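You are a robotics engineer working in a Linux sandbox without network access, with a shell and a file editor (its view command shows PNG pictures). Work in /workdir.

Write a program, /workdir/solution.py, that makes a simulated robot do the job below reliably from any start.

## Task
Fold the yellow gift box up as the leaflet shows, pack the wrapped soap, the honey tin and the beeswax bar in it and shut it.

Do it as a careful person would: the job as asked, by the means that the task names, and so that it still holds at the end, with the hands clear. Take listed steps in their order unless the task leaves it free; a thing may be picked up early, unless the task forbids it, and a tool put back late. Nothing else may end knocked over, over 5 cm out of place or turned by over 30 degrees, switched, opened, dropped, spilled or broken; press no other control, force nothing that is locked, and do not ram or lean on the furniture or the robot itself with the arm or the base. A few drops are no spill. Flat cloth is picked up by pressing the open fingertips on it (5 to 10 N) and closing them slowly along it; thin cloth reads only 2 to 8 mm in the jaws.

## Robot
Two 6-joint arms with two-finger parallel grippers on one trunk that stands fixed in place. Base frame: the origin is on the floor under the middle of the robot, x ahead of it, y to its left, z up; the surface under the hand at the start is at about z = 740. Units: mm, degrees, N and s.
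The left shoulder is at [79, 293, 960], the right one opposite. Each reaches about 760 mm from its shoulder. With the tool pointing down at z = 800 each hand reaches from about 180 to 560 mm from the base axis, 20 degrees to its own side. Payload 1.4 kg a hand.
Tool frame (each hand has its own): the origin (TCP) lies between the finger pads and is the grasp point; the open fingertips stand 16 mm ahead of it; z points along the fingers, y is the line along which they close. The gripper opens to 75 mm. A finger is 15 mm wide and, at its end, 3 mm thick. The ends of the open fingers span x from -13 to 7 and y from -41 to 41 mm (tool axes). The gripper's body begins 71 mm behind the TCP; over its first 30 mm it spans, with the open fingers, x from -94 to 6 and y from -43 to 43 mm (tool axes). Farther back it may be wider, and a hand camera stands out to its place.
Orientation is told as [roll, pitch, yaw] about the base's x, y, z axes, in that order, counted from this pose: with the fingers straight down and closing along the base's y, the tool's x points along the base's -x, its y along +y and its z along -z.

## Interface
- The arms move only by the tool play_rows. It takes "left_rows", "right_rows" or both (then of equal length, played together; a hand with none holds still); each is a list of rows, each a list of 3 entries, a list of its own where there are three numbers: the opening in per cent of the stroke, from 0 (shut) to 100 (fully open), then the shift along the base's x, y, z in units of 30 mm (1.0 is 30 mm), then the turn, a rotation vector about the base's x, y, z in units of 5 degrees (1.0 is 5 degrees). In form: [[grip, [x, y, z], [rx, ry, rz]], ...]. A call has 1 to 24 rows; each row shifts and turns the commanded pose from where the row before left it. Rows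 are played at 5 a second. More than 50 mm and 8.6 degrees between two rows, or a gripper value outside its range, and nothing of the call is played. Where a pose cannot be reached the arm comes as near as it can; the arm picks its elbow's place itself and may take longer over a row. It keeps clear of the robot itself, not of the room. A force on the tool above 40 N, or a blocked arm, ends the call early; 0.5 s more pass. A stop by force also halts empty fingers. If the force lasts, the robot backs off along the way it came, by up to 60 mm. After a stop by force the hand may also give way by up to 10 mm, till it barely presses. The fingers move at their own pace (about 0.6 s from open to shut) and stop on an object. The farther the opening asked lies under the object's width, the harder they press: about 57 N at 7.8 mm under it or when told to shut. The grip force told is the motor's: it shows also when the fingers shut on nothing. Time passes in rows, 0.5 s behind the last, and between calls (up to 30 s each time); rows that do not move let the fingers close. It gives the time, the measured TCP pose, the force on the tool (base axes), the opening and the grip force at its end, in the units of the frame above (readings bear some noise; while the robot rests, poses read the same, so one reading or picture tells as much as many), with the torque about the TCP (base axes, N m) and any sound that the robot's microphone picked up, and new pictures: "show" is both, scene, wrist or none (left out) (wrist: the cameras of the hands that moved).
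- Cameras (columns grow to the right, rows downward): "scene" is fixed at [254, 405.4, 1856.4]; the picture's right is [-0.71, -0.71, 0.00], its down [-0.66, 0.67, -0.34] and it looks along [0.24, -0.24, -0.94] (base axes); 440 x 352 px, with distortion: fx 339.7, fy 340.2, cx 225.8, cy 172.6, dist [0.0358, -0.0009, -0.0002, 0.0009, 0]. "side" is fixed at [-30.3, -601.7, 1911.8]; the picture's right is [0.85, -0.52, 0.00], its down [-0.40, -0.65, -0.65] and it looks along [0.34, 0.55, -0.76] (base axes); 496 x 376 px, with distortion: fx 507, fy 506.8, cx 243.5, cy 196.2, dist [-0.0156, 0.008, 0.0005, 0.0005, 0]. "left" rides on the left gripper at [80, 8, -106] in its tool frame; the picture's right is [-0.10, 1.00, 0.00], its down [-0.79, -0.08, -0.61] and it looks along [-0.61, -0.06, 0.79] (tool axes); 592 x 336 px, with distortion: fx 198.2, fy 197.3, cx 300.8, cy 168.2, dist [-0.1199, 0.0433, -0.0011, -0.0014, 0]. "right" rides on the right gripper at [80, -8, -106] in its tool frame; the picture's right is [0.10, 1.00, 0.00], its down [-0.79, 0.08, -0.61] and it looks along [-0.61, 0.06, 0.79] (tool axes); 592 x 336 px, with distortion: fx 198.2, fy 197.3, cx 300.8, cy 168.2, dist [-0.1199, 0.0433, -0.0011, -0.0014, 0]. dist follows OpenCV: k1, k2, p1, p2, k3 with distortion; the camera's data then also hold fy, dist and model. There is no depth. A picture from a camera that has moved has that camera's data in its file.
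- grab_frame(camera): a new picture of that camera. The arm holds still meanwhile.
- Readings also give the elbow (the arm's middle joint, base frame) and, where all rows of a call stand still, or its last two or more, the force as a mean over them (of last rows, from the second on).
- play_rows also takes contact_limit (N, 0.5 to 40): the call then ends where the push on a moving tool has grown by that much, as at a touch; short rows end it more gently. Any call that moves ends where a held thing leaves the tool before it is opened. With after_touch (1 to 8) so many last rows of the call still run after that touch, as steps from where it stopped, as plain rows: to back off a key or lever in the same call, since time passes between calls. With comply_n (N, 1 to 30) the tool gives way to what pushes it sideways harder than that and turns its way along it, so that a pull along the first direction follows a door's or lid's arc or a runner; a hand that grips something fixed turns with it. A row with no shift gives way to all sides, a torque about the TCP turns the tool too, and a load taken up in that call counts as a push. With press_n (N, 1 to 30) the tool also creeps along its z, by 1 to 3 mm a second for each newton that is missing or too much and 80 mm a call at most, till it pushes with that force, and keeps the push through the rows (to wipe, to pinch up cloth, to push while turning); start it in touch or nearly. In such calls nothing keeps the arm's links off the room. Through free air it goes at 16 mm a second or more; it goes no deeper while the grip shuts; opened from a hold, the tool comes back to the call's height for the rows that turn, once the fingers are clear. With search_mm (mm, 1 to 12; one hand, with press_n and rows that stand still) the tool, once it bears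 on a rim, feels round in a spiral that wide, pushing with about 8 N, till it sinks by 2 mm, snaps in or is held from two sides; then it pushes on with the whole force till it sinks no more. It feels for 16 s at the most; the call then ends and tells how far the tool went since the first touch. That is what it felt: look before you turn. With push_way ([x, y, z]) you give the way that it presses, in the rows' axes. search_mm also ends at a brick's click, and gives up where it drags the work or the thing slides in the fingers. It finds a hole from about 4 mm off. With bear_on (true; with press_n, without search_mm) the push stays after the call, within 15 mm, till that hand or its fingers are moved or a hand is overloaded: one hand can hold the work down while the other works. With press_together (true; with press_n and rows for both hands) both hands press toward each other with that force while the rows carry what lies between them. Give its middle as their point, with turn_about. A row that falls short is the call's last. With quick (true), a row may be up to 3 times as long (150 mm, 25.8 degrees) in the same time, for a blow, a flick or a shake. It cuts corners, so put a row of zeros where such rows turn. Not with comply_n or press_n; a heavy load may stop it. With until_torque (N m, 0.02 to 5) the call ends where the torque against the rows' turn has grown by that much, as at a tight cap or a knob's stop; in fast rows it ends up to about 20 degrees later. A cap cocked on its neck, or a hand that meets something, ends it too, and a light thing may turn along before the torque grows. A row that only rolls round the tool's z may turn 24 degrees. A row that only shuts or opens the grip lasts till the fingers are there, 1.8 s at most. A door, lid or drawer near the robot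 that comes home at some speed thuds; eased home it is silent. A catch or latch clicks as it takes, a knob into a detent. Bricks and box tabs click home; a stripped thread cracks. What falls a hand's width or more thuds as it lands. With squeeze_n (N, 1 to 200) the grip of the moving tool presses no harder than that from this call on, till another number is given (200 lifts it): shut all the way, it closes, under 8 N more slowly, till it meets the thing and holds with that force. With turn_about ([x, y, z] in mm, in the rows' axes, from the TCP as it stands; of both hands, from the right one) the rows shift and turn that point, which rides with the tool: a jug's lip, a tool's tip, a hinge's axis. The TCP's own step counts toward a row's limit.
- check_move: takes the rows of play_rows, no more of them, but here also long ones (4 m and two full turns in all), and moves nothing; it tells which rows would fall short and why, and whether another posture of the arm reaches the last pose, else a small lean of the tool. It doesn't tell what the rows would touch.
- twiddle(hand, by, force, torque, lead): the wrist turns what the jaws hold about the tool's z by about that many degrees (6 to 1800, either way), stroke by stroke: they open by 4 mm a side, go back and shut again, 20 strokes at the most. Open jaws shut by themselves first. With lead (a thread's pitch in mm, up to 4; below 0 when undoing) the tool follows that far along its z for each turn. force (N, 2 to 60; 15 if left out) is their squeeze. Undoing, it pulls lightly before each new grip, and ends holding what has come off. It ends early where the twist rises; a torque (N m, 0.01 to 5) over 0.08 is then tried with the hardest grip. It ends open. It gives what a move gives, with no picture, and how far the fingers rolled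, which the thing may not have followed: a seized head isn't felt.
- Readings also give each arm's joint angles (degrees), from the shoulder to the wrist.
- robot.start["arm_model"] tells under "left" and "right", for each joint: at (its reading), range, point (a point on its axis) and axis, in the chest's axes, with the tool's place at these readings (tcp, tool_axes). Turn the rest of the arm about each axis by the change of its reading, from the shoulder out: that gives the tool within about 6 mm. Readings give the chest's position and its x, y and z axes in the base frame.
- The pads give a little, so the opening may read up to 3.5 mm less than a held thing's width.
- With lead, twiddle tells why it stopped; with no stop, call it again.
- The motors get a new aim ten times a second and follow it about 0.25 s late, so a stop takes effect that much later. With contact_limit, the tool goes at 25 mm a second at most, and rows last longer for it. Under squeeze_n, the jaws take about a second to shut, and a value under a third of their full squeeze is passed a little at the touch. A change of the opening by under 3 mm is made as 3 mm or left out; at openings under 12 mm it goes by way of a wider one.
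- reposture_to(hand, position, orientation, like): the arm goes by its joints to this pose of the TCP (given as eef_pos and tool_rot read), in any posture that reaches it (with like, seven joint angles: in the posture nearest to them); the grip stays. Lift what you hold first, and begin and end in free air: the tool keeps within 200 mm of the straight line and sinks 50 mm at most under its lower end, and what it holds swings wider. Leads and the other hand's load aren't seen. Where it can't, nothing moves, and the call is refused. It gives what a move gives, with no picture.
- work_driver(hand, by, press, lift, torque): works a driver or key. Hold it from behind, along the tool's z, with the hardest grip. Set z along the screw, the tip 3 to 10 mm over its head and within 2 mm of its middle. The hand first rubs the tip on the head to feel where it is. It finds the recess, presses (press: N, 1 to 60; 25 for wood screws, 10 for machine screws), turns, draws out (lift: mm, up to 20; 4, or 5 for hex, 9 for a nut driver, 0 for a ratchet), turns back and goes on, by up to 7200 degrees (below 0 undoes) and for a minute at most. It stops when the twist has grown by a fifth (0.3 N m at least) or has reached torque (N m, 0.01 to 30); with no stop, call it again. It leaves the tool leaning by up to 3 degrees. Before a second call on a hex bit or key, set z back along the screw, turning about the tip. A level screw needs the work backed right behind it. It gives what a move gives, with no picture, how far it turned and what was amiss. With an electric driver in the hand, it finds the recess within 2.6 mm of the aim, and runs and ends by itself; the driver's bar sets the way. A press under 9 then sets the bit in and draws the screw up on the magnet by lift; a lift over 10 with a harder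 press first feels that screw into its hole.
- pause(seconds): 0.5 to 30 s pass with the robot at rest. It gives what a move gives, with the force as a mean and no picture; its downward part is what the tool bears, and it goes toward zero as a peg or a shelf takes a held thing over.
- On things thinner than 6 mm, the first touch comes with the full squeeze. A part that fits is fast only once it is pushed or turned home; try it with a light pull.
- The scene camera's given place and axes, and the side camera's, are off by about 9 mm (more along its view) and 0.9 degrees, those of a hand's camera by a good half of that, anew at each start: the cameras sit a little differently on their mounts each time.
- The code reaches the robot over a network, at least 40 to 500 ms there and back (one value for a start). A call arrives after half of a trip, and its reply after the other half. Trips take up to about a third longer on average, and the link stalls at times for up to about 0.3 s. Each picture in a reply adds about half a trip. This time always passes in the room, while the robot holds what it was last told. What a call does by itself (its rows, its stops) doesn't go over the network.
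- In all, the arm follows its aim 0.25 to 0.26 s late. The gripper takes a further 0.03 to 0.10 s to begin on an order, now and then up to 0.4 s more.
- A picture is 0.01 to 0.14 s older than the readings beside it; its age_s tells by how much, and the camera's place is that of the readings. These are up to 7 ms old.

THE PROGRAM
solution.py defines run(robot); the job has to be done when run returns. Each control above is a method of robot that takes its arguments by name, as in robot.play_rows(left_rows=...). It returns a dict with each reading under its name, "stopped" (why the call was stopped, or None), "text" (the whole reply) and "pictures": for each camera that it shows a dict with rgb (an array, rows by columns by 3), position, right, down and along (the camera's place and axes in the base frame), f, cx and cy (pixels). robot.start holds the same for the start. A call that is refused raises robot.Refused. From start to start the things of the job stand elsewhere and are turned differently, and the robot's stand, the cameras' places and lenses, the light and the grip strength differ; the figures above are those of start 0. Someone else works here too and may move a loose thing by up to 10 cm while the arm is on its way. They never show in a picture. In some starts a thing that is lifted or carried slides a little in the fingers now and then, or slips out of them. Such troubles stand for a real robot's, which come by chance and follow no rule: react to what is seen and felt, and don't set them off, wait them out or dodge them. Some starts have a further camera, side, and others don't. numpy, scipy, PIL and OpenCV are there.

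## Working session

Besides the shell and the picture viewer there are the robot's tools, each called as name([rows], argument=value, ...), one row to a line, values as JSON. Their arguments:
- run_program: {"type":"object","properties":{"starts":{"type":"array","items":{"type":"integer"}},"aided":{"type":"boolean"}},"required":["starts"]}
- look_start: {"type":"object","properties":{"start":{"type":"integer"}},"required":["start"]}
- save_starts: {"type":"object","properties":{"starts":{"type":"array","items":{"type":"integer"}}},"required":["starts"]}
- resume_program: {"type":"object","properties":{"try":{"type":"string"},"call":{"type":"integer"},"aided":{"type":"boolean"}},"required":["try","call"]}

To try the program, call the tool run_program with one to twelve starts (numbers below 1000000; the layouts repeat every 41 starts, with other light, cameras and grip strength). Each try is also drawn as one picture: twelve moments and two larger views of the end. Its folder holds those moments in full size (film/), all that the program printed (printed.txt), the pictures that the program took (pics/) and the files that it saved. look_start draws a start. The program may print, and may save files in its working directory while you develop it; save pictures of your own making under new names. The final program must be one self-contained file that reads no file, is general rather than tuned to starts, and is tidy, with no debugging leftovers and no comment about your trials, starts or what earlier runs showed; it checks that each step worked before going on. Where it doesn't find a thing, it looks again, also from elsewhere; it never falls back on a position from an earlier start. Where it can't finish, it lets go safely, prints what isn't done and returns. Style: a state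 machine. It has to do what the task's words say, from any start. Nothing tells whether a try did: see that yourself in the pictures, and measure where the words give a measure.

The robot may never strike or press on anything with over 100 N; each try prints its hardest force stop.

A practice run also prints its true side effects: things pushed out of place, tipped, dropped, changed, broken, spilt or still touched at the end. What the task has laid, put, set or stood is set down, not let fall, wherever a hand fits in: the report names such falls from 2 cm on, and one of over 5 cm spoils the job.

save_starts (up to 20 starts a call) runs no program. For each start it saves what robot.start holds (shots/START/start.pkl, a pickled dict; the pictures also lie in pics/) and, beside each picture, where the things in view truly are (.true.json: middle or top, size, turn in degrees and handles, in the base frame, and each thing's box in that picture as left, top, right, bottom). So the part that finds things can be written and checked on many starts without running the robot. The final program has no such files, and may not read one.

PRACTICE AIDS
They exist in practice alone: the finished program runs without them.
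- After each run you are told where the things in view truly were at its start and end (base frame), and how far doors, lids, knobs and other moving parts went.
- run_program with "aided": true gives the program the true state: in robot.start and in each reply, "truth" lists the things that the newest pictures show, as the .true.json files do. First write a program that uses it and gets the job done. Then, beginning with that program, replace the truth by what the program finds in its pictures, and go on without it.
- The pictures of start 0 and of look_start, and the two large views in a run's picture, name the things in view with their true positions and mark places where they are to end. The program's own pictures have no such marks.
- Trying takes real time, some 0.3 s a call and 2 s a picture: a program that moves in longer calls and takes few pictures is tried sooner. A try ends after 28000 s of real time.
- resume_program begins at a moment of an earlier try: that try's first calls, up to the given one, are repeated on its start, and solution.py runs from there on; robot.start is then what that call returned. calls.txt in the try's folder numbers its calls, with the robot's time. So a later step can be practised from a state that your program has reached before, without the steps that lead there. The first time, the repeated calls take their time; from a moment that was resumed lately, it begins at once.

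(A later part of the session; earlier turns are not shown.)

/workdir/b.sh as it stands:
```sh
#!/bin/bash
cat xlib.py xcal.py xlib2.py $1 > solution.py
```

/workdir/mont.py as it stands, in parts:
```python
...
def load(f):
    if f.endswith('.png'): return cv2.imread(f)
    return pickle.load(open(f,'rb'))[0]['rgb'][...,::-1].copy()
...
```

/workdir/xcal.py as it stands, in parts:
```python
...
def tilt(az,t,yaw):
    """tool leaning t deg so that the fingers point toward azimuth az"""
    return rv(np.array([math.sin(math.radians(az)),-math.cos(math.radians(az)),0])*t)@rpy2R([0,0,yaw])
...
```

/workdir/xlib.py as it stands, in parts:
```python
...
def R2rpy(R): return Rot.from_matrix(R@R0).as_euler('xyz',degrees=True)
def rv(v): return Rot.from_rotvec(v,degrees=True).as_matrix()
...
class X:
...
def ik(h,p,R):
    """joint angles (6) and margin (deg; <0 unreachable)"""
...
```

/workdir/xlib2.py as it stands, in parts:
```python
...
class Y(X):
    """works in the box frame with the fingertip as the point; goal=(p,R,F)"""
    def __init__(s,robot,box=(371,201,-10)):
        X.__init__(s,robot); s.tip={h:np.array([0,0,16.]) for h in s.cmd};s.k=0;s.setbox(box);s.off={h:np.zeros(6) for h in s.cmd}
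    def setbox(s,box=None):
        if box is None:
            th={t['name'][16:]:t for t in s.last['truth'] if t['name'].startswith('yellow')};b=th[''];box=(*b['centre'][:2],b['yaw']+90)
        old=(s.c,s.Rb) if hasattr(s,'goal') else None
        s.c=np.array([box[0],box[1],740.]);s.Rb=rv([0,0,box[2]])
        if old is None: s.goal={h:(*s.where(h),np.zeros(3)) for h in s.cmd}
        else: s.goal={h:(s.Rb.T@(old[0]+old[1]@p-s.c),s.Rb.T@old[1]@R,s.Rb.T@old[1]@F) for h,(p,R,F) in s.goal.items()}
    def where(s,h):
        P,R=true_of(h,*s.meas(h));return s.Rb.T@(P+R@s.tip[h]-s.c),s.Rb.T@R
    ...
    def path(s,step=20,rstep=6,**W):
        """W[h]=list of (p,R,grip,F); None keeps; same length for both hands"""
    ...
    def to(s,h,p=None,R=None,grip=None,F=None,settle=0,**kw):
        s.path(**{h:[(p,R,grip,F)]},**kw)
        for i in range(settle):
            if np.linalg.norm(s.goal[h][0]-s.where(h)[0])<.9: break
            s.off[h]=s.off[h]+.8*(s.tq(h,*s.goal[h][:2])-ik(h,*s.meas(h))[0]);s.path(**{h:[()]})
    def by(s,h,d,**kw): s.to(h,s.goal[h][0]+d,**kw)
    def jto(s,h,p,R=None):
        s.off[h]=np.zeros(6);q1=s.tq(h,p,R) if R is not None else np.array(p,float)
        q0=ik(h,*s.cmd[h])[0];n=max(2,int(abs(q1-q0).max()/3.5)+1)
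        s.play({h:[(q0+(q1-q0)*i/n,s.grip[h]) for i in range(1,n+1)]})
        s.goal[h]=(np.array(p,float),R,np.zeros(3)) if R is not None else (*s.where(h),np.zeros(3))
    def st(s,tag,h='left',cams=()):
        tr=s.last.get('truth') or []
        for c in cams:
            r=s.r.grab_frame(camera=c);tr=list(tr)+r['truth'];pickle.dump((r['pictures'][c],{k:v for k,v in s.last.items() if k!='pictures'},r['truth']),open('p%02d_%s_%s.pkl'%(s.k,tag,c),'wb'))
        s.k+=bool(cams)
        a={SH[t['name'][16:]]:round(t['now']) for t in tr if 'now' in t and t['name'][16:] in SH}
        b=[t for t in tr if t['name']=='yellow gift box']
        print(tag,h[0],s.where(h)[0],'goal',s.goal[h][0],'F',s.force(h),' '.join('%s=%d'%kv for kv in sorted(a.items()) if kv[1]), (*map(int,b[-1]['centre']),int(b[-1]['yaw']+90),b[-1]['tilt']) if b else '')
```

```bash
cd /workdir; cat > e5.py <<'EOF'
def retip(y,h,tip):
    p,R,F=y.goal[h];tip=np.array(tip,float);y.goal[h]=(p+R@(tip-y.tip[h]),R,F);y.tip[h]=tip
def run(robot):
    y=Y(robot);y.grip['right']=0;y.grip['left']=100
    y.jto('left',[0,0,60],tilt(0,0,0));y.to('left',[0,0,4]);y.to('left',[0,0,3],F=[0,0,-6]);y.st('pressed')
    y.to('left',[120,-20,3]);y.st('dragged');y.to('left',F=[0,0,0]);y.by('left',[0,0,80]);y.st('up',cams=['left']);y.setbox()
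    retip(y,'left',[-1,39,16])
    def RR(a): return rv([0,a,0])@tilt(0,0,-90)
    y.jto('left',[-56,35,60],RR(-2));y.to('left',[-56,35,12],settle=2);y.st('above')
    y.to('left',[-56,35,3]);y.to('left',F=[0,0,-8]);y.st('down',cams=['left']);print(R2rpy(y.where('left')[1]))
    y.path(left=[(None,None,70)]*3,squeeze_n=4);print(y.last['left_finger_gap'],y.last['left_gripper_force']);retip(y,'left',[-1,y.last['left_finger_gap']/2+1.5,16]);y.st('closed',cams=['left'])
    for a in range(3,31,3):
        y.to('left',None,RR(a));y.st('rot%d'%a,cams=['left'] if a in(9,30) else[]);print(y.last['left_finger_gap'],y.last['left_gripper_force'],R2rpy(y.where('left')[1]))
    y.path(left=[(None,None,100)]*3);y.st('open')
    y.to('left',F=[0,0,0]);y.by('left',[20,0,60]);y.st('off',cams=['left','side'])
EOF
./b.sh e5.py
```

```text
(no output)
```

run_program(starts=[0], aided=true)

```text
start 0: the program ran to its end; ended at 43 s after 33 calls; force stops 0; side effects: none; picture: runs/010_start0/film.png
truly, at the start (base frame, mm): yellow gift box middle [371.0, 201.0, 741.0], turned -100.0 degrees; wrapped soap middle [510.0, -228.0, 756.0], turned -108.0 degrees; yellow gift box inside top [375.0, 200.0, 743.0], turned -100.0 degrees; honey tin middle [338.0, -181.0, 757.0], turned -105.0 degrees; beeswax bar middle [425.0, -204.0, 756.0], turned -101.0 degrees; goods board middle [425.0, -204.0, 744.0], turned -105.0 degrees; yellow gift box front wall middle [284.0, 216.0, 741.0], turned to 0.0 degrees (shut 90.0, open 0.0); yellow gift box back wall middle [458.0, 186.0, 741.0], turned to -0.0 degrees (shut 90.0, open 0.0); yellow gift box right outer wall middle [349.0, 78.0, 741.0], turned to -0.0 degrees (shut 90.0, open 0.0); yellow gift box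 right front ear middle [267.0, 110.0, 741.0], turned to -0.0 degrees (shut 90.0, open 0.0); yellow gift box right back ear middle [437.0, 80.0, 741.0], turned to 0.0 degrees (shut 90.0, open 0.0); yellow gift box left front ear middle [304.0, 322.0, 741.0], turned to -0.0 degrees (shut 90.0, open 0.0); yellow gift box left outer wall middle [392.0, 324.0, 741.0], turned to -0.0 degrees (shut 90.0, open 0.0); yellow gift box right wall top middle [342.0, 39.0, 741.0], turned to 0.0 degrees (shut 90.0, open 0.0); yellow gift box left back ear middle [474.0, 292.0, 741.0], turned to 0.0 degrees (shut 90.0, open 0.0); yellow gift box left wall top middle [399.0, 363.0, 741.0], turned to 0.0 degrees (shut 90.0, open 0.0)
truly, at the end (base frame, mm): yellow gift box middle [426.0, 177.0, 741.0], turned -95.0 degrees; wrapped soap middle [510.0, -228.0, 756.0], turned -108.0 degrees; yellow gift box inside top [430.0, 176.0, 743.0], turned -95.0 degrees; honey tin middle [338.0, -181.0, 757.0], turned -105.0 degrees; beeswax bar middle [425.0, -204.0, 756.0], turned -101.0 degrees; yellow gift box front wall middle [339.0, 184.0, 742.0], turned to 0.0 degrees (shut 90.0, open 0.0); yellow gift box left front ear middle [349.0, 291.0, 742.0], turned to 0.0 degrees (shut 90.0, open 0.0); yellow gift box left outer wall middle [436.0, 301.0, 741.0], turned to -0.0 degrees (shut 90.0, open 0.0); yellow gift box right front ear middle [331.0, 76.0, 742.0], turned to 0.0 degrees (shut 90.0, open 0.0); yellow gift box left wall top middle [440.0, 341.0, 742.0], turned to 0.0 degrees (shut 90.0, open 0.0); yellow gift box back wall middle [514.0, 169.0, 742.0], turned to 0.0 degrees (shut 90.0, open 0.0); yellow gift box left back ear middle [521.0, 277.0, 742.0], turned to 0.1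 degrees (shut 90.0, open 0.0); yellow gift box right outer wall middle [416.0, 52.0, 742.0], turned to 0.0 degrees (shut 90.0, open 0.0); yellow gift box left inner wall middle [443.0, 380.0, 742.0], turned to 0.0 degrees (shut 90.0, open 0.0); yellow gift box right back ear middle [504.0, 62.0, 742.0], turned to 0.1 degrees (shut 90.0, open 0.0); goods board middle [425.0, -204.0, 744.0], turned -105.0 degrees
truly, parts that move: yellow gift box front wall turns from 90 (shut) to 0 (open) degrees: 0 at the start, 0 to 10 on the way, 0 at the end; yellow gift box back wall turns from 90 (shut) to 0 (open) degrees: -0 at the start, -0 to -0 on the way, 0 at the end; yellow gift box right outer wall turns from 90 (shut) to 0 (open) degrees: -0 at the start, -0 to -0 on the way, 0 at the end; yellow gift box right front ear turns from 90 (shut) to 0 (open) degrees: -0 at the start, -0 to -0 on the way, 0 at the end; yellow gift box right back ear turns from 90 (shut) to 0 (open) degrees: 0 at the start, 0 to 0.1 on the way, 0.1 at the end; yellow gift box left front ear turns from 90 (shut) to 0 (open) degrees: -0 at the start, -0 to -0 on the way, 0 at the end; yellow gift box left outer wall turns from 90 (shut) to 0 (open) degrees: -0 at the start, -0 to -0 on the way, -0 at the end; yellow gift box right wall top turns from 90 (shut) to 0 (open) degrees: 0 at the start, 0 to 0 on the way, -0 at the end
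pressed l [-0.2  0.2  3.1] goal [0. 0. 3.] F [-0.1 -0.2 -5.3]  (371, 201, 741, -10, 0)
dragged l [ 92.3 -16.2   3.4] goal [120. -20.   3.] F [ 3.2 -0.3 -6.6]  (424, 179, 741, -5, 0)
up l [118.3 -19.8  78.7] goal [120. -20.  83.] F [0.2 0.2 0.9]  (429, 177, 742, -5, 0)
above l [-57.3  35.3  10.4] goal [-56.  35.  12.] F [-0.5 -0.1  1.5]  (429, 177, 742, -5, 0)
down l [-57.7  33.9   2.3] goal [-56.  35.   3.] F [ 0.3  0.2 -9.1]  (429, 177, 742, -5, 0)
[  1.7   0.1 -90. ]
66.0 5.3
closed l [-60.6  34.4   2.5] goal [-60.5  35.    2.8] F [-0.3 -0.1 -8.2]  (428, 177, 742, -5, 0)
rot3 l [-60.2  35.7   2.9] goal [-60.5  35.    2.8] F [-0.8 -0.5 -7.7] F=4 (428, 177, 741, -5, 0)
66.0 4.3 [ -2.2   0.7 -89.8]
rot6 l [-59.8  35.6   3.2] goal [-60.5  35.    2.8] F [-1.  -0.6 -7. ] F=7 (428, 177, 741, -5, 0)
66.0 4.4 [ -5.    0.6 -89.9]
rot9 l [-58.8  35.4   3.6] goal [-60.5  35.    2.8] F [-0.8 -0.5 -7.8] F=10 (428, 177, 741, -5, 0)
66.0 4.3 [ -8.    0.8 -90. ]
rot12 l [-59.6  34.7   2.7] goal [-60.5  35.    2.8] F [-0.6 -0.3 -7.7]  (428, 177, 742, -5, 0)
65.1 0.0 [-11.4   0.5 -90. ]
rot15 l [-56.5  34.    1.5] goal [-60.5  35.    2.8] F [-1.  -0.3 -5.8]  (426, 176, 742, -5, 0)
53.0 0.0 [-13.8  -0.1 -90.3]
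rot18 l [-56.6  34.    0.8] goal [-60.5  35.    2.8] F [-1.  -0.4 -6.4]  (426, 176, 742, -5, 0)
53.0 0.1 [-16.9   0.2 -90.4]
rot21 l [-56.2  33.6   0.6] goal [-60.5  35.    2.8] F [-0.9 -0.2 -7. ]  (426, 176, 742, -5, 0)
53.0 0.1 [-19.9   0.2 -90.4]
rot24 l [-56.2  33.6   0.4] goal [-60.5  35.    2.8] F [-0.9 -0.3 -6.7]  (426, 176, 742, -5, 0)
53.0 0.0 [-22.7   0.4 -90.6]
rot27 l [-55.8  33.5  -0. ] goal [-60.5  35.    2.8] F [-0.9 -0.3 -6.3]  (426, 176, 742, -5, 0)
53.0 0.1 [-25.6   0.1 -90.5]
rot30 l [-55.6  33.7  -0.5] goal [-60.5  35.    2.8] F [-0.9 -0.3 -6.4]  (426, 176, 742, -5, 0)
52.7 0.1 [-28.6   0.2 -90.6]
open l [-64.1  33.6   4.5] goal [-60.5  35.    2.8] F [-0.2  0.4 -9.6]  (426, 176, 742, -5, 0)
off l [-43.   32.9  59.2] goal [-40.5  35.   62.8] F [0.2 0.1 0.4]  (426, 177, 741, -5, 0)
```

```bash
cd /workdir; cat runs/010_start0/calls.txt | cut -c1-150; python mont.py 'p0[1-4]*' -c 2 -s 1.5
```

```text
1 2.5 s play_rows
2 3.8 s play_rows
3 5.1 s play_rows
4 7.2 s play_rows
5 8.5 s play_rows
6 10.0 s play_rows
7 10.2 s grab_frame
8 15.6 s play_rows
9 16.9 s play_rows
10 17.8 s play_rows
11 18.7 s play_rows
12 19.6 s play_rows
13 21.1 s play_rows
14 21.3 s grab_frame
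15 27.5 s play_rows
16 27.6 s grab_frame
17 28.7 s play_rows
18 29.6 s play_rows
19 30.6 s play_rows
20 30.8 s grab_frame
21 31.9 s play_rows
22 32.8 s play_rows
23 33.7 s play_rows
24 34.6 s play_rows
25 35.5 s play_rows
26 36.4 s play_rows
27 37.3 s play_rows
28 37.5 s grab_frame
29 39.1 s play_rows
30 40.6 s play_rows
31 42.1 s play_rows
32 42.3 s grab_frame
33 42.6 s grab_frame
```

View /workdir/v/m.png

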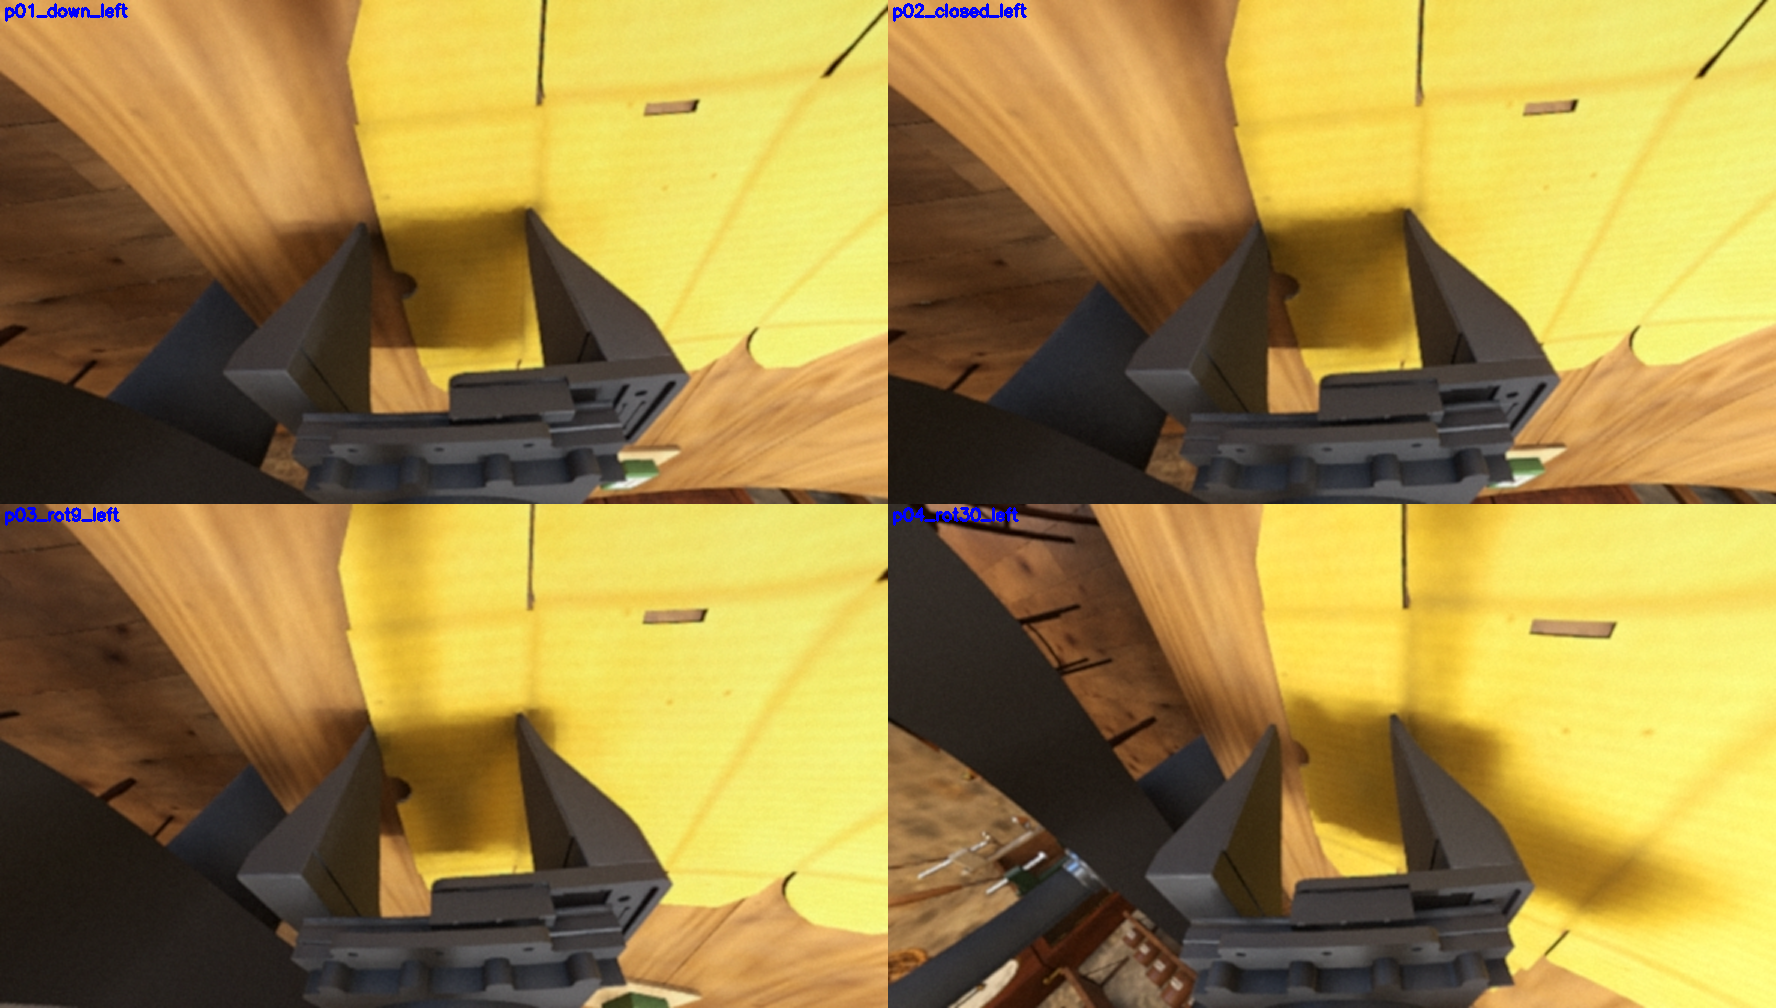

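```bash
cd /workdir; sed -i "s/round(t\['now'\]) for t/round(t['now'],1) for t/; s/'%s=%d'%kv for kv in sorted(a.items()) if kv\[1\])/'%s=%.1f'%kv for kv in sorted(a.items()) if abs(kv[1])>.3)/" xlib2.py
cat >> xlib2.py <<'EOF'
def retip(y,h,tip):
    p,R,F=y.goal[h];tip=np.array(tip,float);y.goal[h]=(p+R@(tip-y.tip[h]),R,F);y.tip[h]=tip
EOF
cat > e5.py <<'EOF'
def run(robot):
    y=Y(robot);y.grip['right']=0;y.grip['left']=100;y.setbox()
    def RR(a): return rv([0,a,0])@tilt(0,0,-90)
    first=1
    for N,S,angs in((12,7,(4,8,12,16,20,25,30)),(16,10,(10,20,30)),(16,10,(35,))):
        retip(y,'left',[-1,39,16])
        if first: y.jto('left',[-56,35,60],RR(-2))
        first=0
        y.to('left',[-56,35,12],RR(-2),settle=2)
        y.to('left',[-56,35,3]);y.to('left',F=[0,0,-N]);y.st('down');print(R2rpy(y.where('left')[1]))
        y.path(left=[(None,None,70)]*1,squeeze_n=S);print(y.last['left_finger_gap'],y.last['left_gripper_force']);retip(y,'left',[-1,y.last['left_finger_gap']/2+1.5,16]);y.st('closed')
        for a in angs:
            y.to('left',None,RR(a));y.st('rot%d'%a);print(y.last['left_finger_gap'],y.last['left_gripper_force'],R2rpy(y.where('left')[1]))
            if y.last['left_finger_gap']<56: break
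        y.path(left=[(None,None,100)]*3);y.st('open')
        y.to('left',F=[0,0,0]);y.by('left',[10,0,40]);y.st('off',cams=['left']);y.setbox()
        if [t for t in y.last['truth'] if t['name'].endswith('front wall')][0]['now']>3: break
    for i in range(3): y.last=robot.pause(seconds=5);y.st('wait')
EOF
./b.sh e5.py
```

```text
(no output)
```

resume_program(try="010_start0", call=7, aided=true)

```text
start 0: the program ran to its end; ended at 56 s after 21 calls; force stops 0; side effects: none; picture: runs/011_start0/film.png
truly, at the start (base frame, mm): yellow gift box middle [371.0, 201.0, 741.0], turned -100.0 degrees; wrapped soap middle [510.0, -228.0, 756.0], turned -108.0 degrees; yellow gift box inside top [375.0, 200.0, 743.0], turned -100.0 degrees; honey tin middle [338.0, -181.0, 757.0], turned -105.0 degrees; beeswax bar middle [425.0, -204.0, 756.0], turned -101.0 degrees; goods board middle [425.0, -204.0, 744.0], turned -105.0 degrees; yellow gift box front wall middle [284.0, 216.0, 741.0], turned to 0.0 degrees (shut 90.0, open 0.0); yellow gift box back wall middle [458.0, 186.0, 741.0], turned to -0.0 degrees (shut 90.0, open 0.0); yellow gift box right outer wall middle [349.0, 78.0, 741.0], turned to -0.0 degrees (shut 90.0, open 0.0); yellow gift box right front ear middle [267.0, 110.0, 741.0], turned to -0.0 degrees (shut 90.0, open 0.0); yellow gift box right back ear middle [437.0, 80.0, 741.0], turned to 0.0 degrees (shut 90.0, open 0.0); yellow gift box left front ear middle [304.0, 322.0, 741.0], turned to -0.0 degrees (shut 90.0, open 0.0); yellow gift box left outer wall middle [392.0, 324.0, 741.0], turned to -0.0 degrees (shut 90.0, open 0.0); yellow gift box right wall top middle [342.0, 39.0, 741.0], turned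 to 0.0 degrees (shut 90.0, open 0.0); yellow gift box left back ear middle [474.0, 292.0, 741.0], turned to 0.0 degrees (shut 90.0, open 0.0); yellow gift box left wall top middle [399.0, 363.0, 741.0], turned to 0.0 degrees (shut 90.0, open 0.0)
truly, at the end (base frame, mm): yellow gift box middle [428.0, 177.0, 742.0], turned -95.0 degrees; wrapped soap middle [510.0, -228.0, 756.0], turned -108.0 degrees; yellow gift box inside top [432.0, 176.0, 743.0], turned -95.0 degrees; honey tin middle [338.0, -181.0, 757.0], turned -105.0 degrees; beeswax bar middle [425.0, -204.0, 756.0], turned -101.0 degrees; yellow gift box front wall middle [341.0, 184.0, 746.0], turned to 7.5 degrees (shut 90.0, open 0.0); yellow gift box left front ear middle [351.0, 291.0, 746.0], turned to 0.0 degrees (shut 90.0, open 0.0); yellow gift box left outer wall middle [438.0, 301.0, 742.0], turned to 0.0 degrees (shut 90.0, open 0.0); yellow gift box right front ear middle [333.0, 77.0, 746.0], turned to 0.0 degrees (shut 90.0, open 0.0); yellow gift box left wall top middle [442.0, 341.0, 742.0], turned to 0.0 degrees (shut 90.0, open 0.0); yellow gift box back wall middle [516.0, 169.0, 742.0], turned to -0.0 degrees (shut 90.0, open 0.0); yellow gift box left back ear middle [523.0, 277.0, 742.0], turned to 0.1 degrees (shut 90.0, open 0.0); yellow gift box right outer wall middle [417.0, 52.0, 742.0], turned to 0.0 degrees (shut 90.0, open 0.0); yellow gift box left inner wall middle [445.0, 380.0, 742.0], turned to 0.0 degrees (shut 90.0, open 0.0); goods board middle [425.0, -204.0, 744.0], turned -105.0 degrees; yellow gift box right wall top middle [414.0, 12.0, 742.0], turned to -0.0 degrees (shut 90.0, open 0.0)
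truly, parts that move: yellow gift box front wall turns from 90 (shut) to 0 (open) degrees: 0 at the start, 0 to 30.8 on the way, 7.5 at the end; yellow gift box back wall turns from 90 (shut) to 0 (open) degrees: -0 at the start, -0 to -0 on the way, -0 at the end; yellow gift box right outer wall turns from 90 (shut) to 0 (open) degrees: -0 at the start, -0 to -0 on the way, 0 at the end; yellow gift box right front ear turns from 90 (shut) to 0 (open) degrees: -0 at the start, -0 to -0 on the way, 0 at the end; yellow gift box right back ear turns from 90 (shut) to 0 (open) degrees: 0 at the start, 0 to 0.1 on the way, 0.1 at the end; yellow gift box left front ear turns from 90 (shut) to 0 (open) degrees: -0 at the start, -0 to -0 on the way, 0 at the end; yellow gift box left outer wall turns from 90 (shut) to 0 (open) degrees: -0 at the start, -0 to -0 on the way, 0 at the end; yellow gift box right wall top turns from 90 (shut) to 0 (open) degrees: 0 at the start, 0 to 0 on the way, -0 at the end
down l [-58.5  33.5   1.9] goal [-56.  35.   3.] F [  0.9   0.7 -13.8]  (429, 177, 742, -5, 0)
[  1.8  -0.3 -90.2]
66.3 7.3
closed l [-60.9  33.7   2.2] goal [-60.3  35.    2.8] F [  0.4   0.5 -13.9]  (428, 177, 742, -5, 0)
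rot4 l [-60.1  35.    2.4] goal [-60.3  35.    2.8] F [ -0.    0.2 -14. ] F=5.2 (428, 177, 742, -5, 0)
66.3 6.5 [ -3.1   0.8 -90.2]
rot8 l [-59.5  35.1   2.6] goal [-60.3  35.    2.8] F [ -0.2   0.1 -13.3] F=9.1 (428, 177, 741, -5, 0)
66.3 6.8 [ -7.    0.6 -90.2]
rot12 l [-58.7  34.4   3.1] goal [-60.3  35.    2.8] F [ -0.3   0.2 -13.1] F=13.0 (428, 177, 741, -5, 0)
66.3 6.6 [-10.9   0.2 -90.2]
rot16 l [-57.9  34.5   3.3] goal [-60.3  35.    2.8] F [ -0.4   0.2 -13.6] F=17.0 (428, 177, 741, -5, 0)
66.3 6.6 [-14.8   0.5 -90.3]
rot20 l [-57.2  34.4   3.4] goal [-60.3  35.    2.8] F [ -0.6   0.2 -13.6] F=20.8 (428, 177, 741, -5, 0)
66.3 6.9 [-18.6   0.7 -90.4]
rot25 l [-56.2  34.4   3.2] goal [-60.3  35.    2.8] F [ -0.8   0.3 -14.6] F=26.0 (428, 177, 741, -5, 0)
66.3 6.3 [-23.7   0.7 -90.5]
rot30 l [-55.1  33.9   3.1] goal [-60.3  35.    2.8] F [ -1.3   0.4 -15. ] F=30.8 (428, 177, 741, -5, 0)
66.3 5.9 [-28.5   0.9 -90.8]
open l [-57.7  33.7   3.7] goal [-60.3  35.    2.8] F [ -1.1   0.5 -15.5] F=6.7 (428, 177, 742, -5, 0)
off l [-51.8  35.7  37.2] goal [-50.3  35.   42.8] F [ 0.1  0.1 -0.8] F=7.5 (428, 177, 742, -5, 0)
wait l [-50.5  35.6  37.5] goal [-49.4  35.1  42.8] F [ 0.   0.2 -0.8] F=7.5 (428, 177, 742, -5, 0)
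wait l [-50.3  35.6  37.6] goal [-49.4  35.1  42.8] F [-0.   0.2 -0.9] F=7.5 (428, 177, 742, -5, 0)
wait l [-50.3  35.6  37.6] goal [-49.4  35.1  42.8] F [-0.   0.2 -0.9] F=7.5 (428, 177, 742, -5, 0)
```

```bash
cd /workdir
cat > reach.py <<'EOF'
exec(open('xlib.py').read());exec(open('xcal.py').read())
def ok(p,R,tip=(0,0,16)): return ik('left',np.array(p)-R@np.array(tip,float),R)[1]>0
for z in(743,813):
  print('z',z,' r: inward/outward max pitch; lateral lean')
  for yaw in(90,0):
    for r in range(150,700,50):
        out=[]
        for az,tip in((180,1),(0,-1),(90,0)):
            R0_=tilt(0,0,yaw)
            ts=[t for t in range(0,91,2) if ok([60+r,300,z],tilt(az,t,yaw),(0,0,16))]
            out.append((ts[0],ts[-1]) if ts else None)
        print(' yaw',yaw,'r',r,out)
EOF
python reach.py; python - <<'EOF'
import json,glob
for s in range(40):
    f=glob.glob('/workdir/shots/%d/pics/*scene.true.json'%s)[0]
    T={}
    for g in glob.glob('/workdir/shots/%d/pics/*.true.json'%s):
        d=json.load(open(g)); d=d if isinstance(d,list) else d.get('things',d)
        for t in d: T[t['name']]=t
    b=T['yellow gift box'];g=T.get('goods board');l=T.get('box leaflet')
    print(s,b['centre'][:2],round(b['yaw']+90),'board',g and (g['centre'][:2],g['yaw']),'leaf',l and l['centre'][:2])
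EOF
```

```text
z 743  r: inward/outward max pitch; lateral lean
 yaw 90 r 150 [(0, 72), (0, 12), (0, 34)]
 yaw 90 r 200 [(0, 60), (0, 24), (0, 38)]
 yaw 90 r 250 [(0, 52), (0, 34), (0, 44)]
 yaw 90 r 300 [(0, 42), (0, 38), (0, 48)]
 yaw 90 r 350 [(0, 34), (0, 44), (0, 50)]
 yaw 90 r 400 [(0, 26), (0, 52), (0, 54)]
 yaw 90 r 450 [(0, 16), (0, 60), (0, 56)]
 yaw 90 r 500 [(0, 6), (0, 72), (0, 50)]
 yaw 90 r 550 [None, (6, 80), None]
 yaw 90 r 600 [None, (16, 88), None]
 yaw 90 r 650 [None, (28, 90), None]
 yaw 0 r 150 [(0, 70), (0, 20), (0, 88)]
 yaw 0 r 200 [(0, 60), (0, 30), (0, 82)]
 yaw 0 r 250 [(0, 48), (0, 42), (0, 78)]
 yaw 0 r 300 [(0, 38), (0, 48), (0, 74)]
 yaw 0 r 350 [(0, 28), (0, 54), (0, 70)]
 yaw 0 r 400 [(0, 20), (0, 60), (0, 62)]
 yaw 0 r 450 [(0, 8), (0, 68), (0, 48)]
 yaw 0 r 500 [None, (4, 76), None]
 yaw 0 r 550 [None, (14, 82), None]
 yaw 0 r 600 [None, (26, 90), None]
 yaw 0 r 650 [None, (38, 90), None]
z 813  r: inward/outward max pitch; lateral lean
 yaw 90 r 150 [(0, 62), (0, 28), (0, 34)]
 yaw 90 r 200 [(0, 52), (0, 32), (0, 38)]
 yaw 90 r 250 [(0, 44), (0, 40), (0, 44)]
 yaw 90 r 300 [(0, 36), (0, 52), (0, 48)]
 yaw 90 r 350 [(0, 28), (0, 58), (0, 50)]
 yaw 90 r 400 [(0, 20), (0, 64), (0, 54)]
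 yaw 90 r 450 [(0, 12), (0, 72), (0, 56)]
 yaw 90 r 500 [(0, 4), (0, 78), (0, 44)]
 yaw 90 r 550 [None, (8, 84), None]
 yaw 90 r 600 [None, (18, 90), None]
 yaw 90 r 650 [None, (30, 90), None]
 yaw 0 r 150 [(0, 64), (0, 36), (0, 84)]
 yaw 0 r 200 [(0, 52), (0, 40), (0, 78)]
 yaw 0 r 250 [(0, 42), (0, 48), (0, 74)]
 yaw 0 r 300 [(0, 32), (0, 58), (0, 70)]
 yaw 0 r 350 [(0, 24), (0, 68), (0, 66)]
 yaw 0 r 400 [(0, 16), (0, 72), (0, 58)]
 yaw 0 r 450 [(0, 6), (0, 78), (0, 44)]
 yaw 0 r 500 [None, (6, 82), None]
 yaw 0 r 550 [None, (18, 86), None]
 yaw 0 r 600 [None, (28, 90), None]
 yaw 0 r 650 [None, (38, 90), None]
0 [371.0, 201.0] -10 board ([425.0, -204.0], -105.0) leaf None
1 [472.0, 358.0] -40 board ([458.0, -123.0], -35.0) leaf None
2 [486.0, 298.0] 13 board ([556.0, -150.0], 17.0) leaf None
3 [480.0, 241.0] -42 board None leaf None
4 [368.0, 257.0] -15 board None leaf None
5 [330.0, 183.0] -23 board None leaf None
6 [388.0, 292.0] -11 board None leaf None
7 [465.0, 347.0] -10 board None leaf None
8 [428.0, 118.0] -15 board ([413.0, -287.0], -77.0) leaf None
9 [295.0, 354.0] -8 board ([322.0, -91.0], -71.0) leaf None
10 [391.0, 277.0] 32 board None leaf None
11 [312.0, 239.0] 2 board ([458.0, -90.0], -7.0) leaf None
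12 [366.0, 196.0] 8 board None leaf None
13 [467.0, 259.0] -51 board ([380.0, -199.0], -14.0) leaf None
14 [446.0, 287.0] -17 board ([443.0, -131.0], 169.0) leaf None
15 [376.0, 353.0] -17 board None leaf None
16 [362.0, 196.0] -6 board None leaf None
17 [316.0, 134.0] 25 board None leaf None
18 [470.0, 228.0] -19 board None leaf None
19 [496.0, 274.0] -28 board ([510.0, -173.0], 80.0) leaf None
20 [437.0, 162.0] -16 board ([573.0, -199.0], 110.0) leaf None
21 [475.0, 221.0] -4 board None leaf None
22 [435.0, 96.0] -3 board ([494.0, -328.0], 32.0) leaf None
23 [302.0, 236.0] -25 board None leaf None
24 [387.0, 228.0] 6 board ([455.0, -229.0], -179.0) leaf None
25 [464.0, 156.0] 32 board None leaf None
26 [479.0, 261.0] -30 board ([615.0, -131.0], 109.0) leaf None
27 [375.0, 217.0] -3 board None leaf None
28 [410.0, 41.0] 3 board None leaf None
29 [372.0, 303.0] -16 board ([375.0, -123.0], -121.0) leaf None
30 [453.0, 84.0] -2 board ([598.0, -325.0], 25.0) leaf None
31 [436.0, 206.0] 7 board None leaf None
32 [341.0, 86.0] 28 board ([415.0, -289.0], -72.0) leaf None
33 [426.0, 292.0] 6 board None leaf None
34 [362.0, 209.0] 3 board ([373.0, -194.0], -16.0) leaf None
35 [326.0, 305.0] -20 board ([370.0, -52.0], 81.0) leaf None
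36 [339.0, 215.0] 3 board None leaf None
37 [364.0, 47.0] 0 board None leaf None
38 [352.0, 236.0] -13 board None leaf None
39 [471.0, 218.0] -12 board None leaf None
```

```bash
cd /workdir; cat >> xlib2.py <<'EOF'
def ang(y,n): return [t for t in y.last['truth'] if t['name']=='yellow gift box '+n][0]['now']
def gp(y,h='left'): print('   gap',y.last[h+'_finger_gap'],'gf',y.last[h+'_gripper_force'],'rpy',R2rpy(y.where(h)[1]),'M',y.last[h+'_moment'],'Fr',y.last[h+'_wrist_force'])
EOF
cat > e6.py <<'EOF'
def run(robot):
    y=Y(robot);y.grip['right']=0;y.grip['left']=100;y.setbox();h='left'
    def RR(a): return rv([0,a,0])@tilt(0,0,-90)
    def close(g,S,n=3):
        # inner fingertip stays put while the jaws close
        g0=y.last['left_finger_gap']
        for k in range(1,n+1):
            gg=g0+(g-g0)*k/n;y.tip[h]=np.array([-1,gg/2+1.5,16]);y.path(left=[(None,None,gg/.75)],squeeze_n=S)
            if y.last['left_finger_gap']>gg+2: break
        retip(y,h,[-1,y.last['left_finger_gap']/2+1.5,16])
    for it in range(6):
        retip(y,h,[-1,39,16]);y.grip[h]=100
        y.to(h,[-50,35,50],RR(-1));y.to(h,[-50,35,12],RR(-1),settle=2)
        y.to(h,[-50,35,3]);y.to(h,F=[0,0,-14]);y.st('down');a0=ang(y,'front wall')
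        close(73*math.cos(math.radians(a0))-10,7,1 if a0<25 else 3);y.st('closed');gp(y)
        if ang(y,'front wall')>a0+6:
            while y.last['left_finger_gap']>12:
                g=y.last['left_finger_gap'];close(g-7,7,1);y.st('closing');gp(y)
                if y.last['left_finger_gap']>g-2: break
        for a in(10,20,27,34):
            y.to(h,None,RR(a));y.st('rot%d'%a);gp(y)
        y.st('top',cams=['left'])
        done=ang(y,'front wall')>100
        y.to(h,F=[0,0,-8])
        for a in(24,14,4):
            if done: y.to(h,None,RR(a));y.st('back%d'%a);gp(y)
        y.tip[h]=np.array([-1,39,16.]);y.path(left=[(None,RR(0),100)]*2);y.st('open')
        y.to(h,F=[0,0,0]);y.by(h,[0,0,45]);y.st('off');y.setbox()
        if done: break
    y.by(h,[0,0,80]);y.st('end',cams=['left','side'])
EOF
./b.sh e6.py
```

```text
(no output)
```

resume_program(try="011_start0", call=17, aided=true)

```text
start 0: the program ran to its end; ended at 144 s after 97 calls; force stops 0; side effects: none; picture: runs/012_start0/film.png
truly, at the start (base frame, mm): yellow gift box middle [371.0, 201.0, 741.0], turned -100.0 degrees; wrapped soap middle [510.0, -228.0, 756.0], turned -108.0 degrees; yellow gift box inside top [375.0, 200.0, 743.0], turned -100.0 degrees; honey tin middle [338.0, -181.0, 757.0], turned -105.0 degrees; beeswax bar middle [425.0, -204.0, 756.0], turned -101.0 degrees; goods board middle [425.0, -204.0, 744.0], turned -105.0 degrees; yellow gift box front wall middle [284.0, 216.0, 741.0], turned to 0.0 degrees (shut 90.0, open 0.0); yellow gift box back wall middle [458.0, 186.0, 741.0], turned to -0.0 degrees (shut 90.0, open 0.0); yellow gift box right outer wall middle [349.0, 78.0, 741.0], turned to -0.0 degrees (shut 90.0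, open 0.0); yellow gift box right front ear middle [267.0, 110.0, 741.0], turned to -0.0 degrees (shut 90.0, open 0.0); yellow gift box right back ear middle [437.0, 80.0, 741.0], turned to 0.0 degrees (shut 90.0, open 0.0); yellow gift box left front ear middle [304.0, 322.0, 741.0], turned to -0.0 degrees (shut 90.0, open 0.0); yellow gift box left outer wall middle [392.0, 324.0, 741.0], turned to -0.0 degrees (shut 90.0, open 0.0); yellow gift box right wall top middle [342.0, 39.0, 741.0], turned to 0.0 degrees (shut 90.0, open 0.0); yellow gift box left back ear middle [474.0, 292.0, 741.0], turned to 0.0 degrees (shut 90.0, open 0.0); yellow gift box left wall top middle [399.0, 363.0, 741.0], turned to 0.0 degrees (shut 90.0, open 0.0)
truly, at the end (base frame, mm): yellow gift box middle [426.0, 176.0, 742.0], turned -95.0 degrees; wrapped soap middle [510.0, -228.0, 756.0], turned -108.0 degrees; yellow gift box inside top [430.0, 176.0, 743.0], turned -95.0 degrees; honey tin middle [338.0, -181.0, 757.0], turned -105.0 degrees; beeswax bar middle [425.0, -204.0, 756.0], turned -101.0 degrees; yellow gift box front wall middle [339.0, 184.0, 742.0], turned to 0.0 degrees (shut 90.0, open 0.0); yellow gift box left front ear middle [349.0, 291.0, 742.0], turned to 0.0 degrees (shut 90.0, open 0.0); yellow gift box left outer wall middle [437.0, 301.0, 742.0], turned to 0.0 degrees (shut 90.0, open 0.0); yellow gift box right front ear middle [330.0, 77.0, 742.0], turned to 0.0 degrees (shut 90.0, open 0.0); yellow gift box left wall top middle [440.0, 341.0, 742.0], turned to -0.0 degrees (shut 90.0, open 0.0); goods board middle [425.0, -204.0, 744.0], turned -105.0 degrees; yellow gift box back wall middle [514.0, 169.0, 742.0], turned to -0.0 degrees (shut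 90.0, open 0.0); yellow gift box right outer wall middle [415.0, 52.0, 742.0], turned to 0.0 degrees (shut 90.0, open 0.0); yellow gift box left inner wall middle [444.0, 379.0, 742.0], turned to 0.0 degrees (shut 90.0, open 0.0); yellow gift box left back ear middle [522.0, 276.0, 742.0], turned to 0.1 degrees (shut 90.0, open 0.0); yellow gift box right wall top middle [411.0, 12.0, 742.0], turned to -0.0 degrees (shut 90.0, open 0.0)
truly, parts that move: yellow gift box front wall turns from 90 (shut) to 0 (open) degrees: 0 at the start, 0 to 13 on the way, 0 at the end; yellow gift box back wall turns from 90 (shut) to 0 (open) degrees: -0 at the start, -0.2 to -0 on the way, -0 at the end; yellow gift box right outer wall turns from 90 (shut) to 0 (open) degrees: -0 at the start, -0 to -0 on the way, 0 at the end; yellow gift box right front ear turns from 90 (shut) to 0 (open) degrees: -0 at the start, -0 to -0 on the way, 0 at the end; yellow gift box right back ear turns from 90 (shut) to 0 (open) degrees: 0 at the start, 0 to 0.1 on the way, 0.1 at the end; yellow gift box left front ear turns from 90 (shut) to 0 (open) degrees: -0 at the start, -0 to -0 on the way, 0 at the end; yellow gift box left outer wall turns from 90 (shut) to 0 (open) degrees: -0 at the start, -0 to -0 on the way, 0 at the end; yellow gift box right wall top turns from 90 (shut) to 0 (open) degrees: 0 at the start, 0 to 0 on the way, -0 at the end
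7, 176, 742, -5, 0)
   gap 67.3 gf 0.1 rpy [ -0.2   0.5 -90. ] M [-0.03, -0.66, 0.06] Fr [-4.8, -0.4, 19.4]
rot10 l [-48.9  34.    1.3] goal [-47.9  35.    3. ] F [ 0.9  0.7 -4.8]  (427, 176, 742, -5, 0)
   gap 61.7 gf 0.0 rpy [-10.7   0.2 -90.5] M [0.1, -0.39, 0.04] Fr [-2.4, -1.5, 13.1]
rot20 l [-47.2  33.8   0.8] goal [-47.9  35.    3. ] F [ 2.   0.9 -6.9]  (427, 176, 742, -5, 0)
   gap 61.4 gf 0.0 rpy [-20.6   0.5 -90.6] M [0.06, -0.36, 0.04] Fr [-2.4, 0.2, 11.0]
rot27 l [-46.   33.6  -0.1] goal [-47.9  35.    3. ] F [ 2.6  1.  -6.3]  (427, 176, 742, -5, 0)
   gap 61.4 gf 0.0 rpy [-27.1   0.  -90.9] M [-0.07, -0.32, 0.07] Fr [-3.3, 0.5, 14.2]
rot34 l [-45.3  33.5  -0.8] goal [-47.9  35.    3. ] F [ 3.1  1.1 -6.8]  (427, 176, 742, -5, 0)
   gap 61.4 gf 0.1 rpy [-33.9  -0.2 -91.2] M [0.04, -0.25, -0.01] Fr [-2.7, -0.2, 12.0]
top l [-45.3  33.5  -0.8] goal [-47.9  35.    3. ] F [ 3.1  1.1 -6.8]  (427, 176, 742, -5, 0)
open l [-51.4  33.5   2.5] goal [-47.9  35.    3. ] F [0.5 0.9 0.1]  (427, 176, 742, -5, 0)
off l [-50.6  35.5  44.2] goal [-47.9  35.   48. ] F [-1.8  0.1 13.7]  (427, 177, 742, -5, 0)
down l [-51.3  34.4   1.6] goal [-50.  35.   3.] F [-1.3  0.3 -2.5]  (427, 177, 742, -5, 0)
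closed l [-52.1  35.1   1.7] goal [-49.8  35.    3. ] F [-0.5  0.4 -3.9]  (426, 176, 742, -5, 0)
   gap 63.5 gf 2.5 rpy [  0.    0.3 -90. ] M [-0.03, -0.15, 0.07] Fr [-0.2, -0.4, 15.0]
rot10 l [-50.7  35.2   1.6] goal [-49.8  35.    3. ] F [ 0.7  0.5 -5.4]  (426, 176, 742, -5, 0)
   gap 62.9 gf 0.1 rpy [-10.5   0.6 -90.5] M [0.04, -0.44, 0.1] Fr [-3.3, -0.7, 14.3]
rot20 l [-49.1  34.7   1.5] goal [-49.8  35.    3. ] F [ 1.7  0.6 -6.2]  (426, 176, 742, -5, 0)
   gap 62.6 gf 0.1 rpy [-20.1   0.6 -90.8] M [-0.07, -0.41, 0.14] Fr [-3.0, 0.8, 14.8]
rot27 l [-47.9  34.4   0.9] goal [-49.8  35.    3. ] F [ 2.3  0.9 -7.1]  (426, 176, 742, -5, 0)
   gap 62.6 gf 0.0 rpy [-27.1   0.3 -91. ] M [-0.08, -0.36, 0.0] Fr [-3.0, 0.6, 14.3]
rot34 l [-47.2  34.3   0.4] goal [-49.8  35.    3. ] F [ 2.8  0.9 -7.2]  (426, 176, 742, -5, 0)
   gap 62.6 gf 0.1 rpy [-33.7   0.1 -91.5] M [0.02, -0.32, -0.01] Fr [-4.2, 1.0, 12.8]
top l [-47.2  34.3   0.4] goal [-49.8  35.    3. ] F [ 2.8  0.9 -7.2]  (426, 176, 742, -5, 0)
open l [-51.1  34.8   2.4] goal [-49.8  35.    3. ] F [0.  0.7 1.1]  (426, 176, 742, -5, 0)
off l [-54.8  36.8  44.4] goal [-49.8  35.   48. ] F [-1.7 -0.1 13.2]  (426, 176, 742, -5, 0)
end l [-58.9  40.2 125.2] goal [-48.8  36.1 128. ] F [-1.6 -0.3 13.7]  (426, 176, 742, -5, 0)
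```

```bash
cd /workdir; head -40 runs/012_start0/printed.txt | cut -c1-140; python - <<'EOF'
s=open('xlib2.py').read()
s=s.replace("        X.__init__(s,robot); s.tip","""        X.__init__(s,robot)
        if robot.start['t']>0:
            for h in s.cmd: s.last=robot.reposture_to(hand=h,position=list(robot.start[h+'_eef_pos']),orientation=list(robot.start[h+'_tool_rot']))
            s.last['truth']=s.last.get('truth') or robot.start['truth']
        s.tip""")
open('xlib2.py','w').write(s)
EOF
tail -12 runs/011_start0/calls.txt; ./b.sh e6.py
```

```text
down l [-54.1  34.7   1.1] goal [-50.  35.   3.] F [ 0.7  1.  -7.8]  (429, 177, 742, -5, 0)
closed l [-54.7  34.7   1.1] goal [-50.5  35.    3. ] F [ 0.6  1.  -8.4]  (429, 177, 742, -5, 0)
   gap 62.0 gf 0.1 rpy [ -0.2   0.5 -90.1] M [0.06, -0.55, 0.03] Fr [-3.2, -1.1, 21.3]
rot10 l [-53.4  34.5   1.2] goal [-50.5  35.    3. ] F [ 1.2  1.  -8.6]  (429, 177, 742, -5, 0)
   gap 61.7 gf 0.0 rpy [-10.7   0.6 -90.2] M [0.08, -0.6, 0.08] Fr [-3.8, -1.9, 18.9]
rot20 l [-52.   33.9   1. ] goal [-50.5  35.    3. ] F [ 1.8  1.2 -9.2]  (429, 177, 742, -5, 0)
   gap 61.7 gf 0.1 rpy [-20.6   0.5 -90.4] M [0.02, -0.47, 0.11] Fr [-2.0, -0.1, 16.8]
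rot27 l [-51.1  34.2   0.2] goal [-50.5  35.    3. ] F [  2.1   1.3 -10.2]  (429, 177, 742, -5, 0)
   gap 61.4 gf 0.0 rpy [-27.6   0.6 -90.7] M [0.08, -0.45, 0.06] Fr [-2.3, -1.8, 17.1]
rot34 l [-50.3  33.9  -0.2] goal [-50.5  35.    3. ] F [  2.4   1.3 -10. ]  (429, 177, 742, -5, 0)
   gap 61.4 gf 0.1 rpy [-34.3   0.3 -91.2] M [-0.01, -0.36, -0.03] Fr [-2.4, -0.2, 15.5]
top l [-50.3  33.9  -0.2] goal [-50.5  35.    3. ] F [  2.4   1.3 -10. ]  (429, 177, 742, -5, 0)
open l [-53.7  34.7   1.9] goal [-50.5  35.    3. ] F [ 1.4  1.2 -3.3]  (429, 177, 742, -5, 0)
off l [-55.8  36.4  39.8] goal [-50.5  35.   48. ] F [-1.4  0.1 12.5]  (429, 177, 742, -5, 0)
down l [-50.3  32.4   1.8] goal [-50.  35.   3.] F [-0.7  0.8 -3.5]  (429, 177, 742, -5, 0)
closed l [-53.4  32.8   1.9] goal [-49.6  35.    3. ] F [-0.4  0.8 -3.6]  (428, 177, 742, -5, 0)
   gap 63.9 gf 2.7 rpy [  0.1  -0.3 -90.1] M [0.14, 0.12, -0.03] Fr [0.1, -0.5, 16.8]
rot10 l [-52.   33.    1.4] goal [-49.6  35.    3. ] F [ 1.1  0.9 -5.2]  (428, 177, 742, -5, 0)
   gap 62.9 gf 0.0 rpy [-10.6   0.1 -90.4] M [0.05, -0.53, 0.05] Fr [-3.8, -1.1, 16.5]
rot20 l [-50.6  32.9   1.2] goal [-49.6  35.    3. ] F [ 2.   0.9 -5.6]  (428, 177, 742, -5, 0)
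   gap 62.9 gf 0.1 rpy [-20.2   0.2 -90.7] M [0.05, -0.38, 0.04] Fr [-2.4, -0.7, 13.5]
rot27 l [-50.4  33.    0.4] goal [-49.6  35.    3. ] F [ 2.9  1.  -5.5]  (428, 177, 742, -5, 0)
   gap 62.9 gf 0.0 rpy [-27.1  -0.2 -91. ] M [0.09, -0.29, 0.01] Fr [-2.3, -0.2, 13.4]
rot34 l [-49.6  32.7  -0.1] goal [-49.6  35.    3. ] F [ 3.5  1.1 -6.7]  (428, 177, 742, -5, 0)
   gap 62.6 gf 0.0 rpy [-34.1  -0.  -91. ] M [0.06, -0.27, -0.02] Fr [-3.4, -0.8, 13.1]
top l [-49.6  32.7  -0.1] goal [-49.6  35.    3. ] F [ 3.5  1.1 -6.7]  (428, 177, 742, -5, 0)
open l [-53.7  39.1   2.4] goal [-49.6  35.    3. ] F [ 0.6 -0.   0.5]  (428, 177, 742, -5, 0)
off l [-52.8  37.9  45. ] goal [-49.6  35.   48. ] F [-2.  -0.4 13.9]  (428, 177, 742, -5, 0)
down l [-51.4  33.8   1.4] goal [-50.  35.   3.] F [-1.6  0.1 -2. ]  (429, 177, 742, -5, 0)
closed l [-51.8  35.4   1.5] goal [-46.6  35.    3.1] F [-1.   0.  -2.6]  (428, 177, 742, -5, 0)
   gap 69.8 gf 2.7 rpy [  0.    0.3 -89.7] M [0.01, -0.3, -0.01] Fr [-3.6, 1.1, 18.4]
rot10 l [-50.   35.2   1. ] goal [-46.6  35.    3.1] F [ 0.4  0.2 -3.7]  (428, 177, 742, -5, 0)
   gap 62.9 gf 0.1 rpy [-10.6   0.5 -90.4] M [0.07, -0.42, 0.05] Fr [-2.5, -0.5, 12.3]
rot20 l [-48.1  35.    0.3] goal [-46.6  35.    3.1] F [ 1.6  0.3 -5.5]  (428, 177, 742, -5, 0)
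   gap 62.9 gf 0.0 rpy [-20.4   0.9 -90.7] M [0.07, -0.44, 0.0] Fr [-2.9, -0.4, 15.9]
rot27 l [-48.2  34.4  -0.7] goal [-46.6  35.    3.1] F [ 2.4  0.5 -5.7]  (428, 177, 742, -5, 0)
   gap 62.9 gf 0.1 rpy [-27.5   0.6 -91.3] M [0.06, -0.27, 0.03] Fr [-3.2, 0.1, 11.2]
rot34 l [-47.5  34.1  -1.5] goal [-46.6  35.    3.1] F [ 3.   0.5 -6.7]  (428, 177, 742, -5, 0)
   gap 62.6 gf 0.0 rpy [-34.4   0.6 -91.5] M [0.11, -0.22, 0.0] Fr [-3.1, 0.8, 10.3]
top l [-47.5  34.1  -1.5] goal [-46.6  35.    3.1] F [ 3.   0.5 -6.7]  (428, 177, 742, -5, 0)
17 30.0 s play_rows
18 30.9 s play_rows
19 31.8 s play_rows
20 32.7 s play_rows
21 33.7 s play_rows
22 35.2 s play_rows
23 37.0 s play_rows
24 38.2 s play_rows
25 38.4 s grab_frame
26 44.2 s pause
27 49.9 s pause
28 55.6 s pause
```

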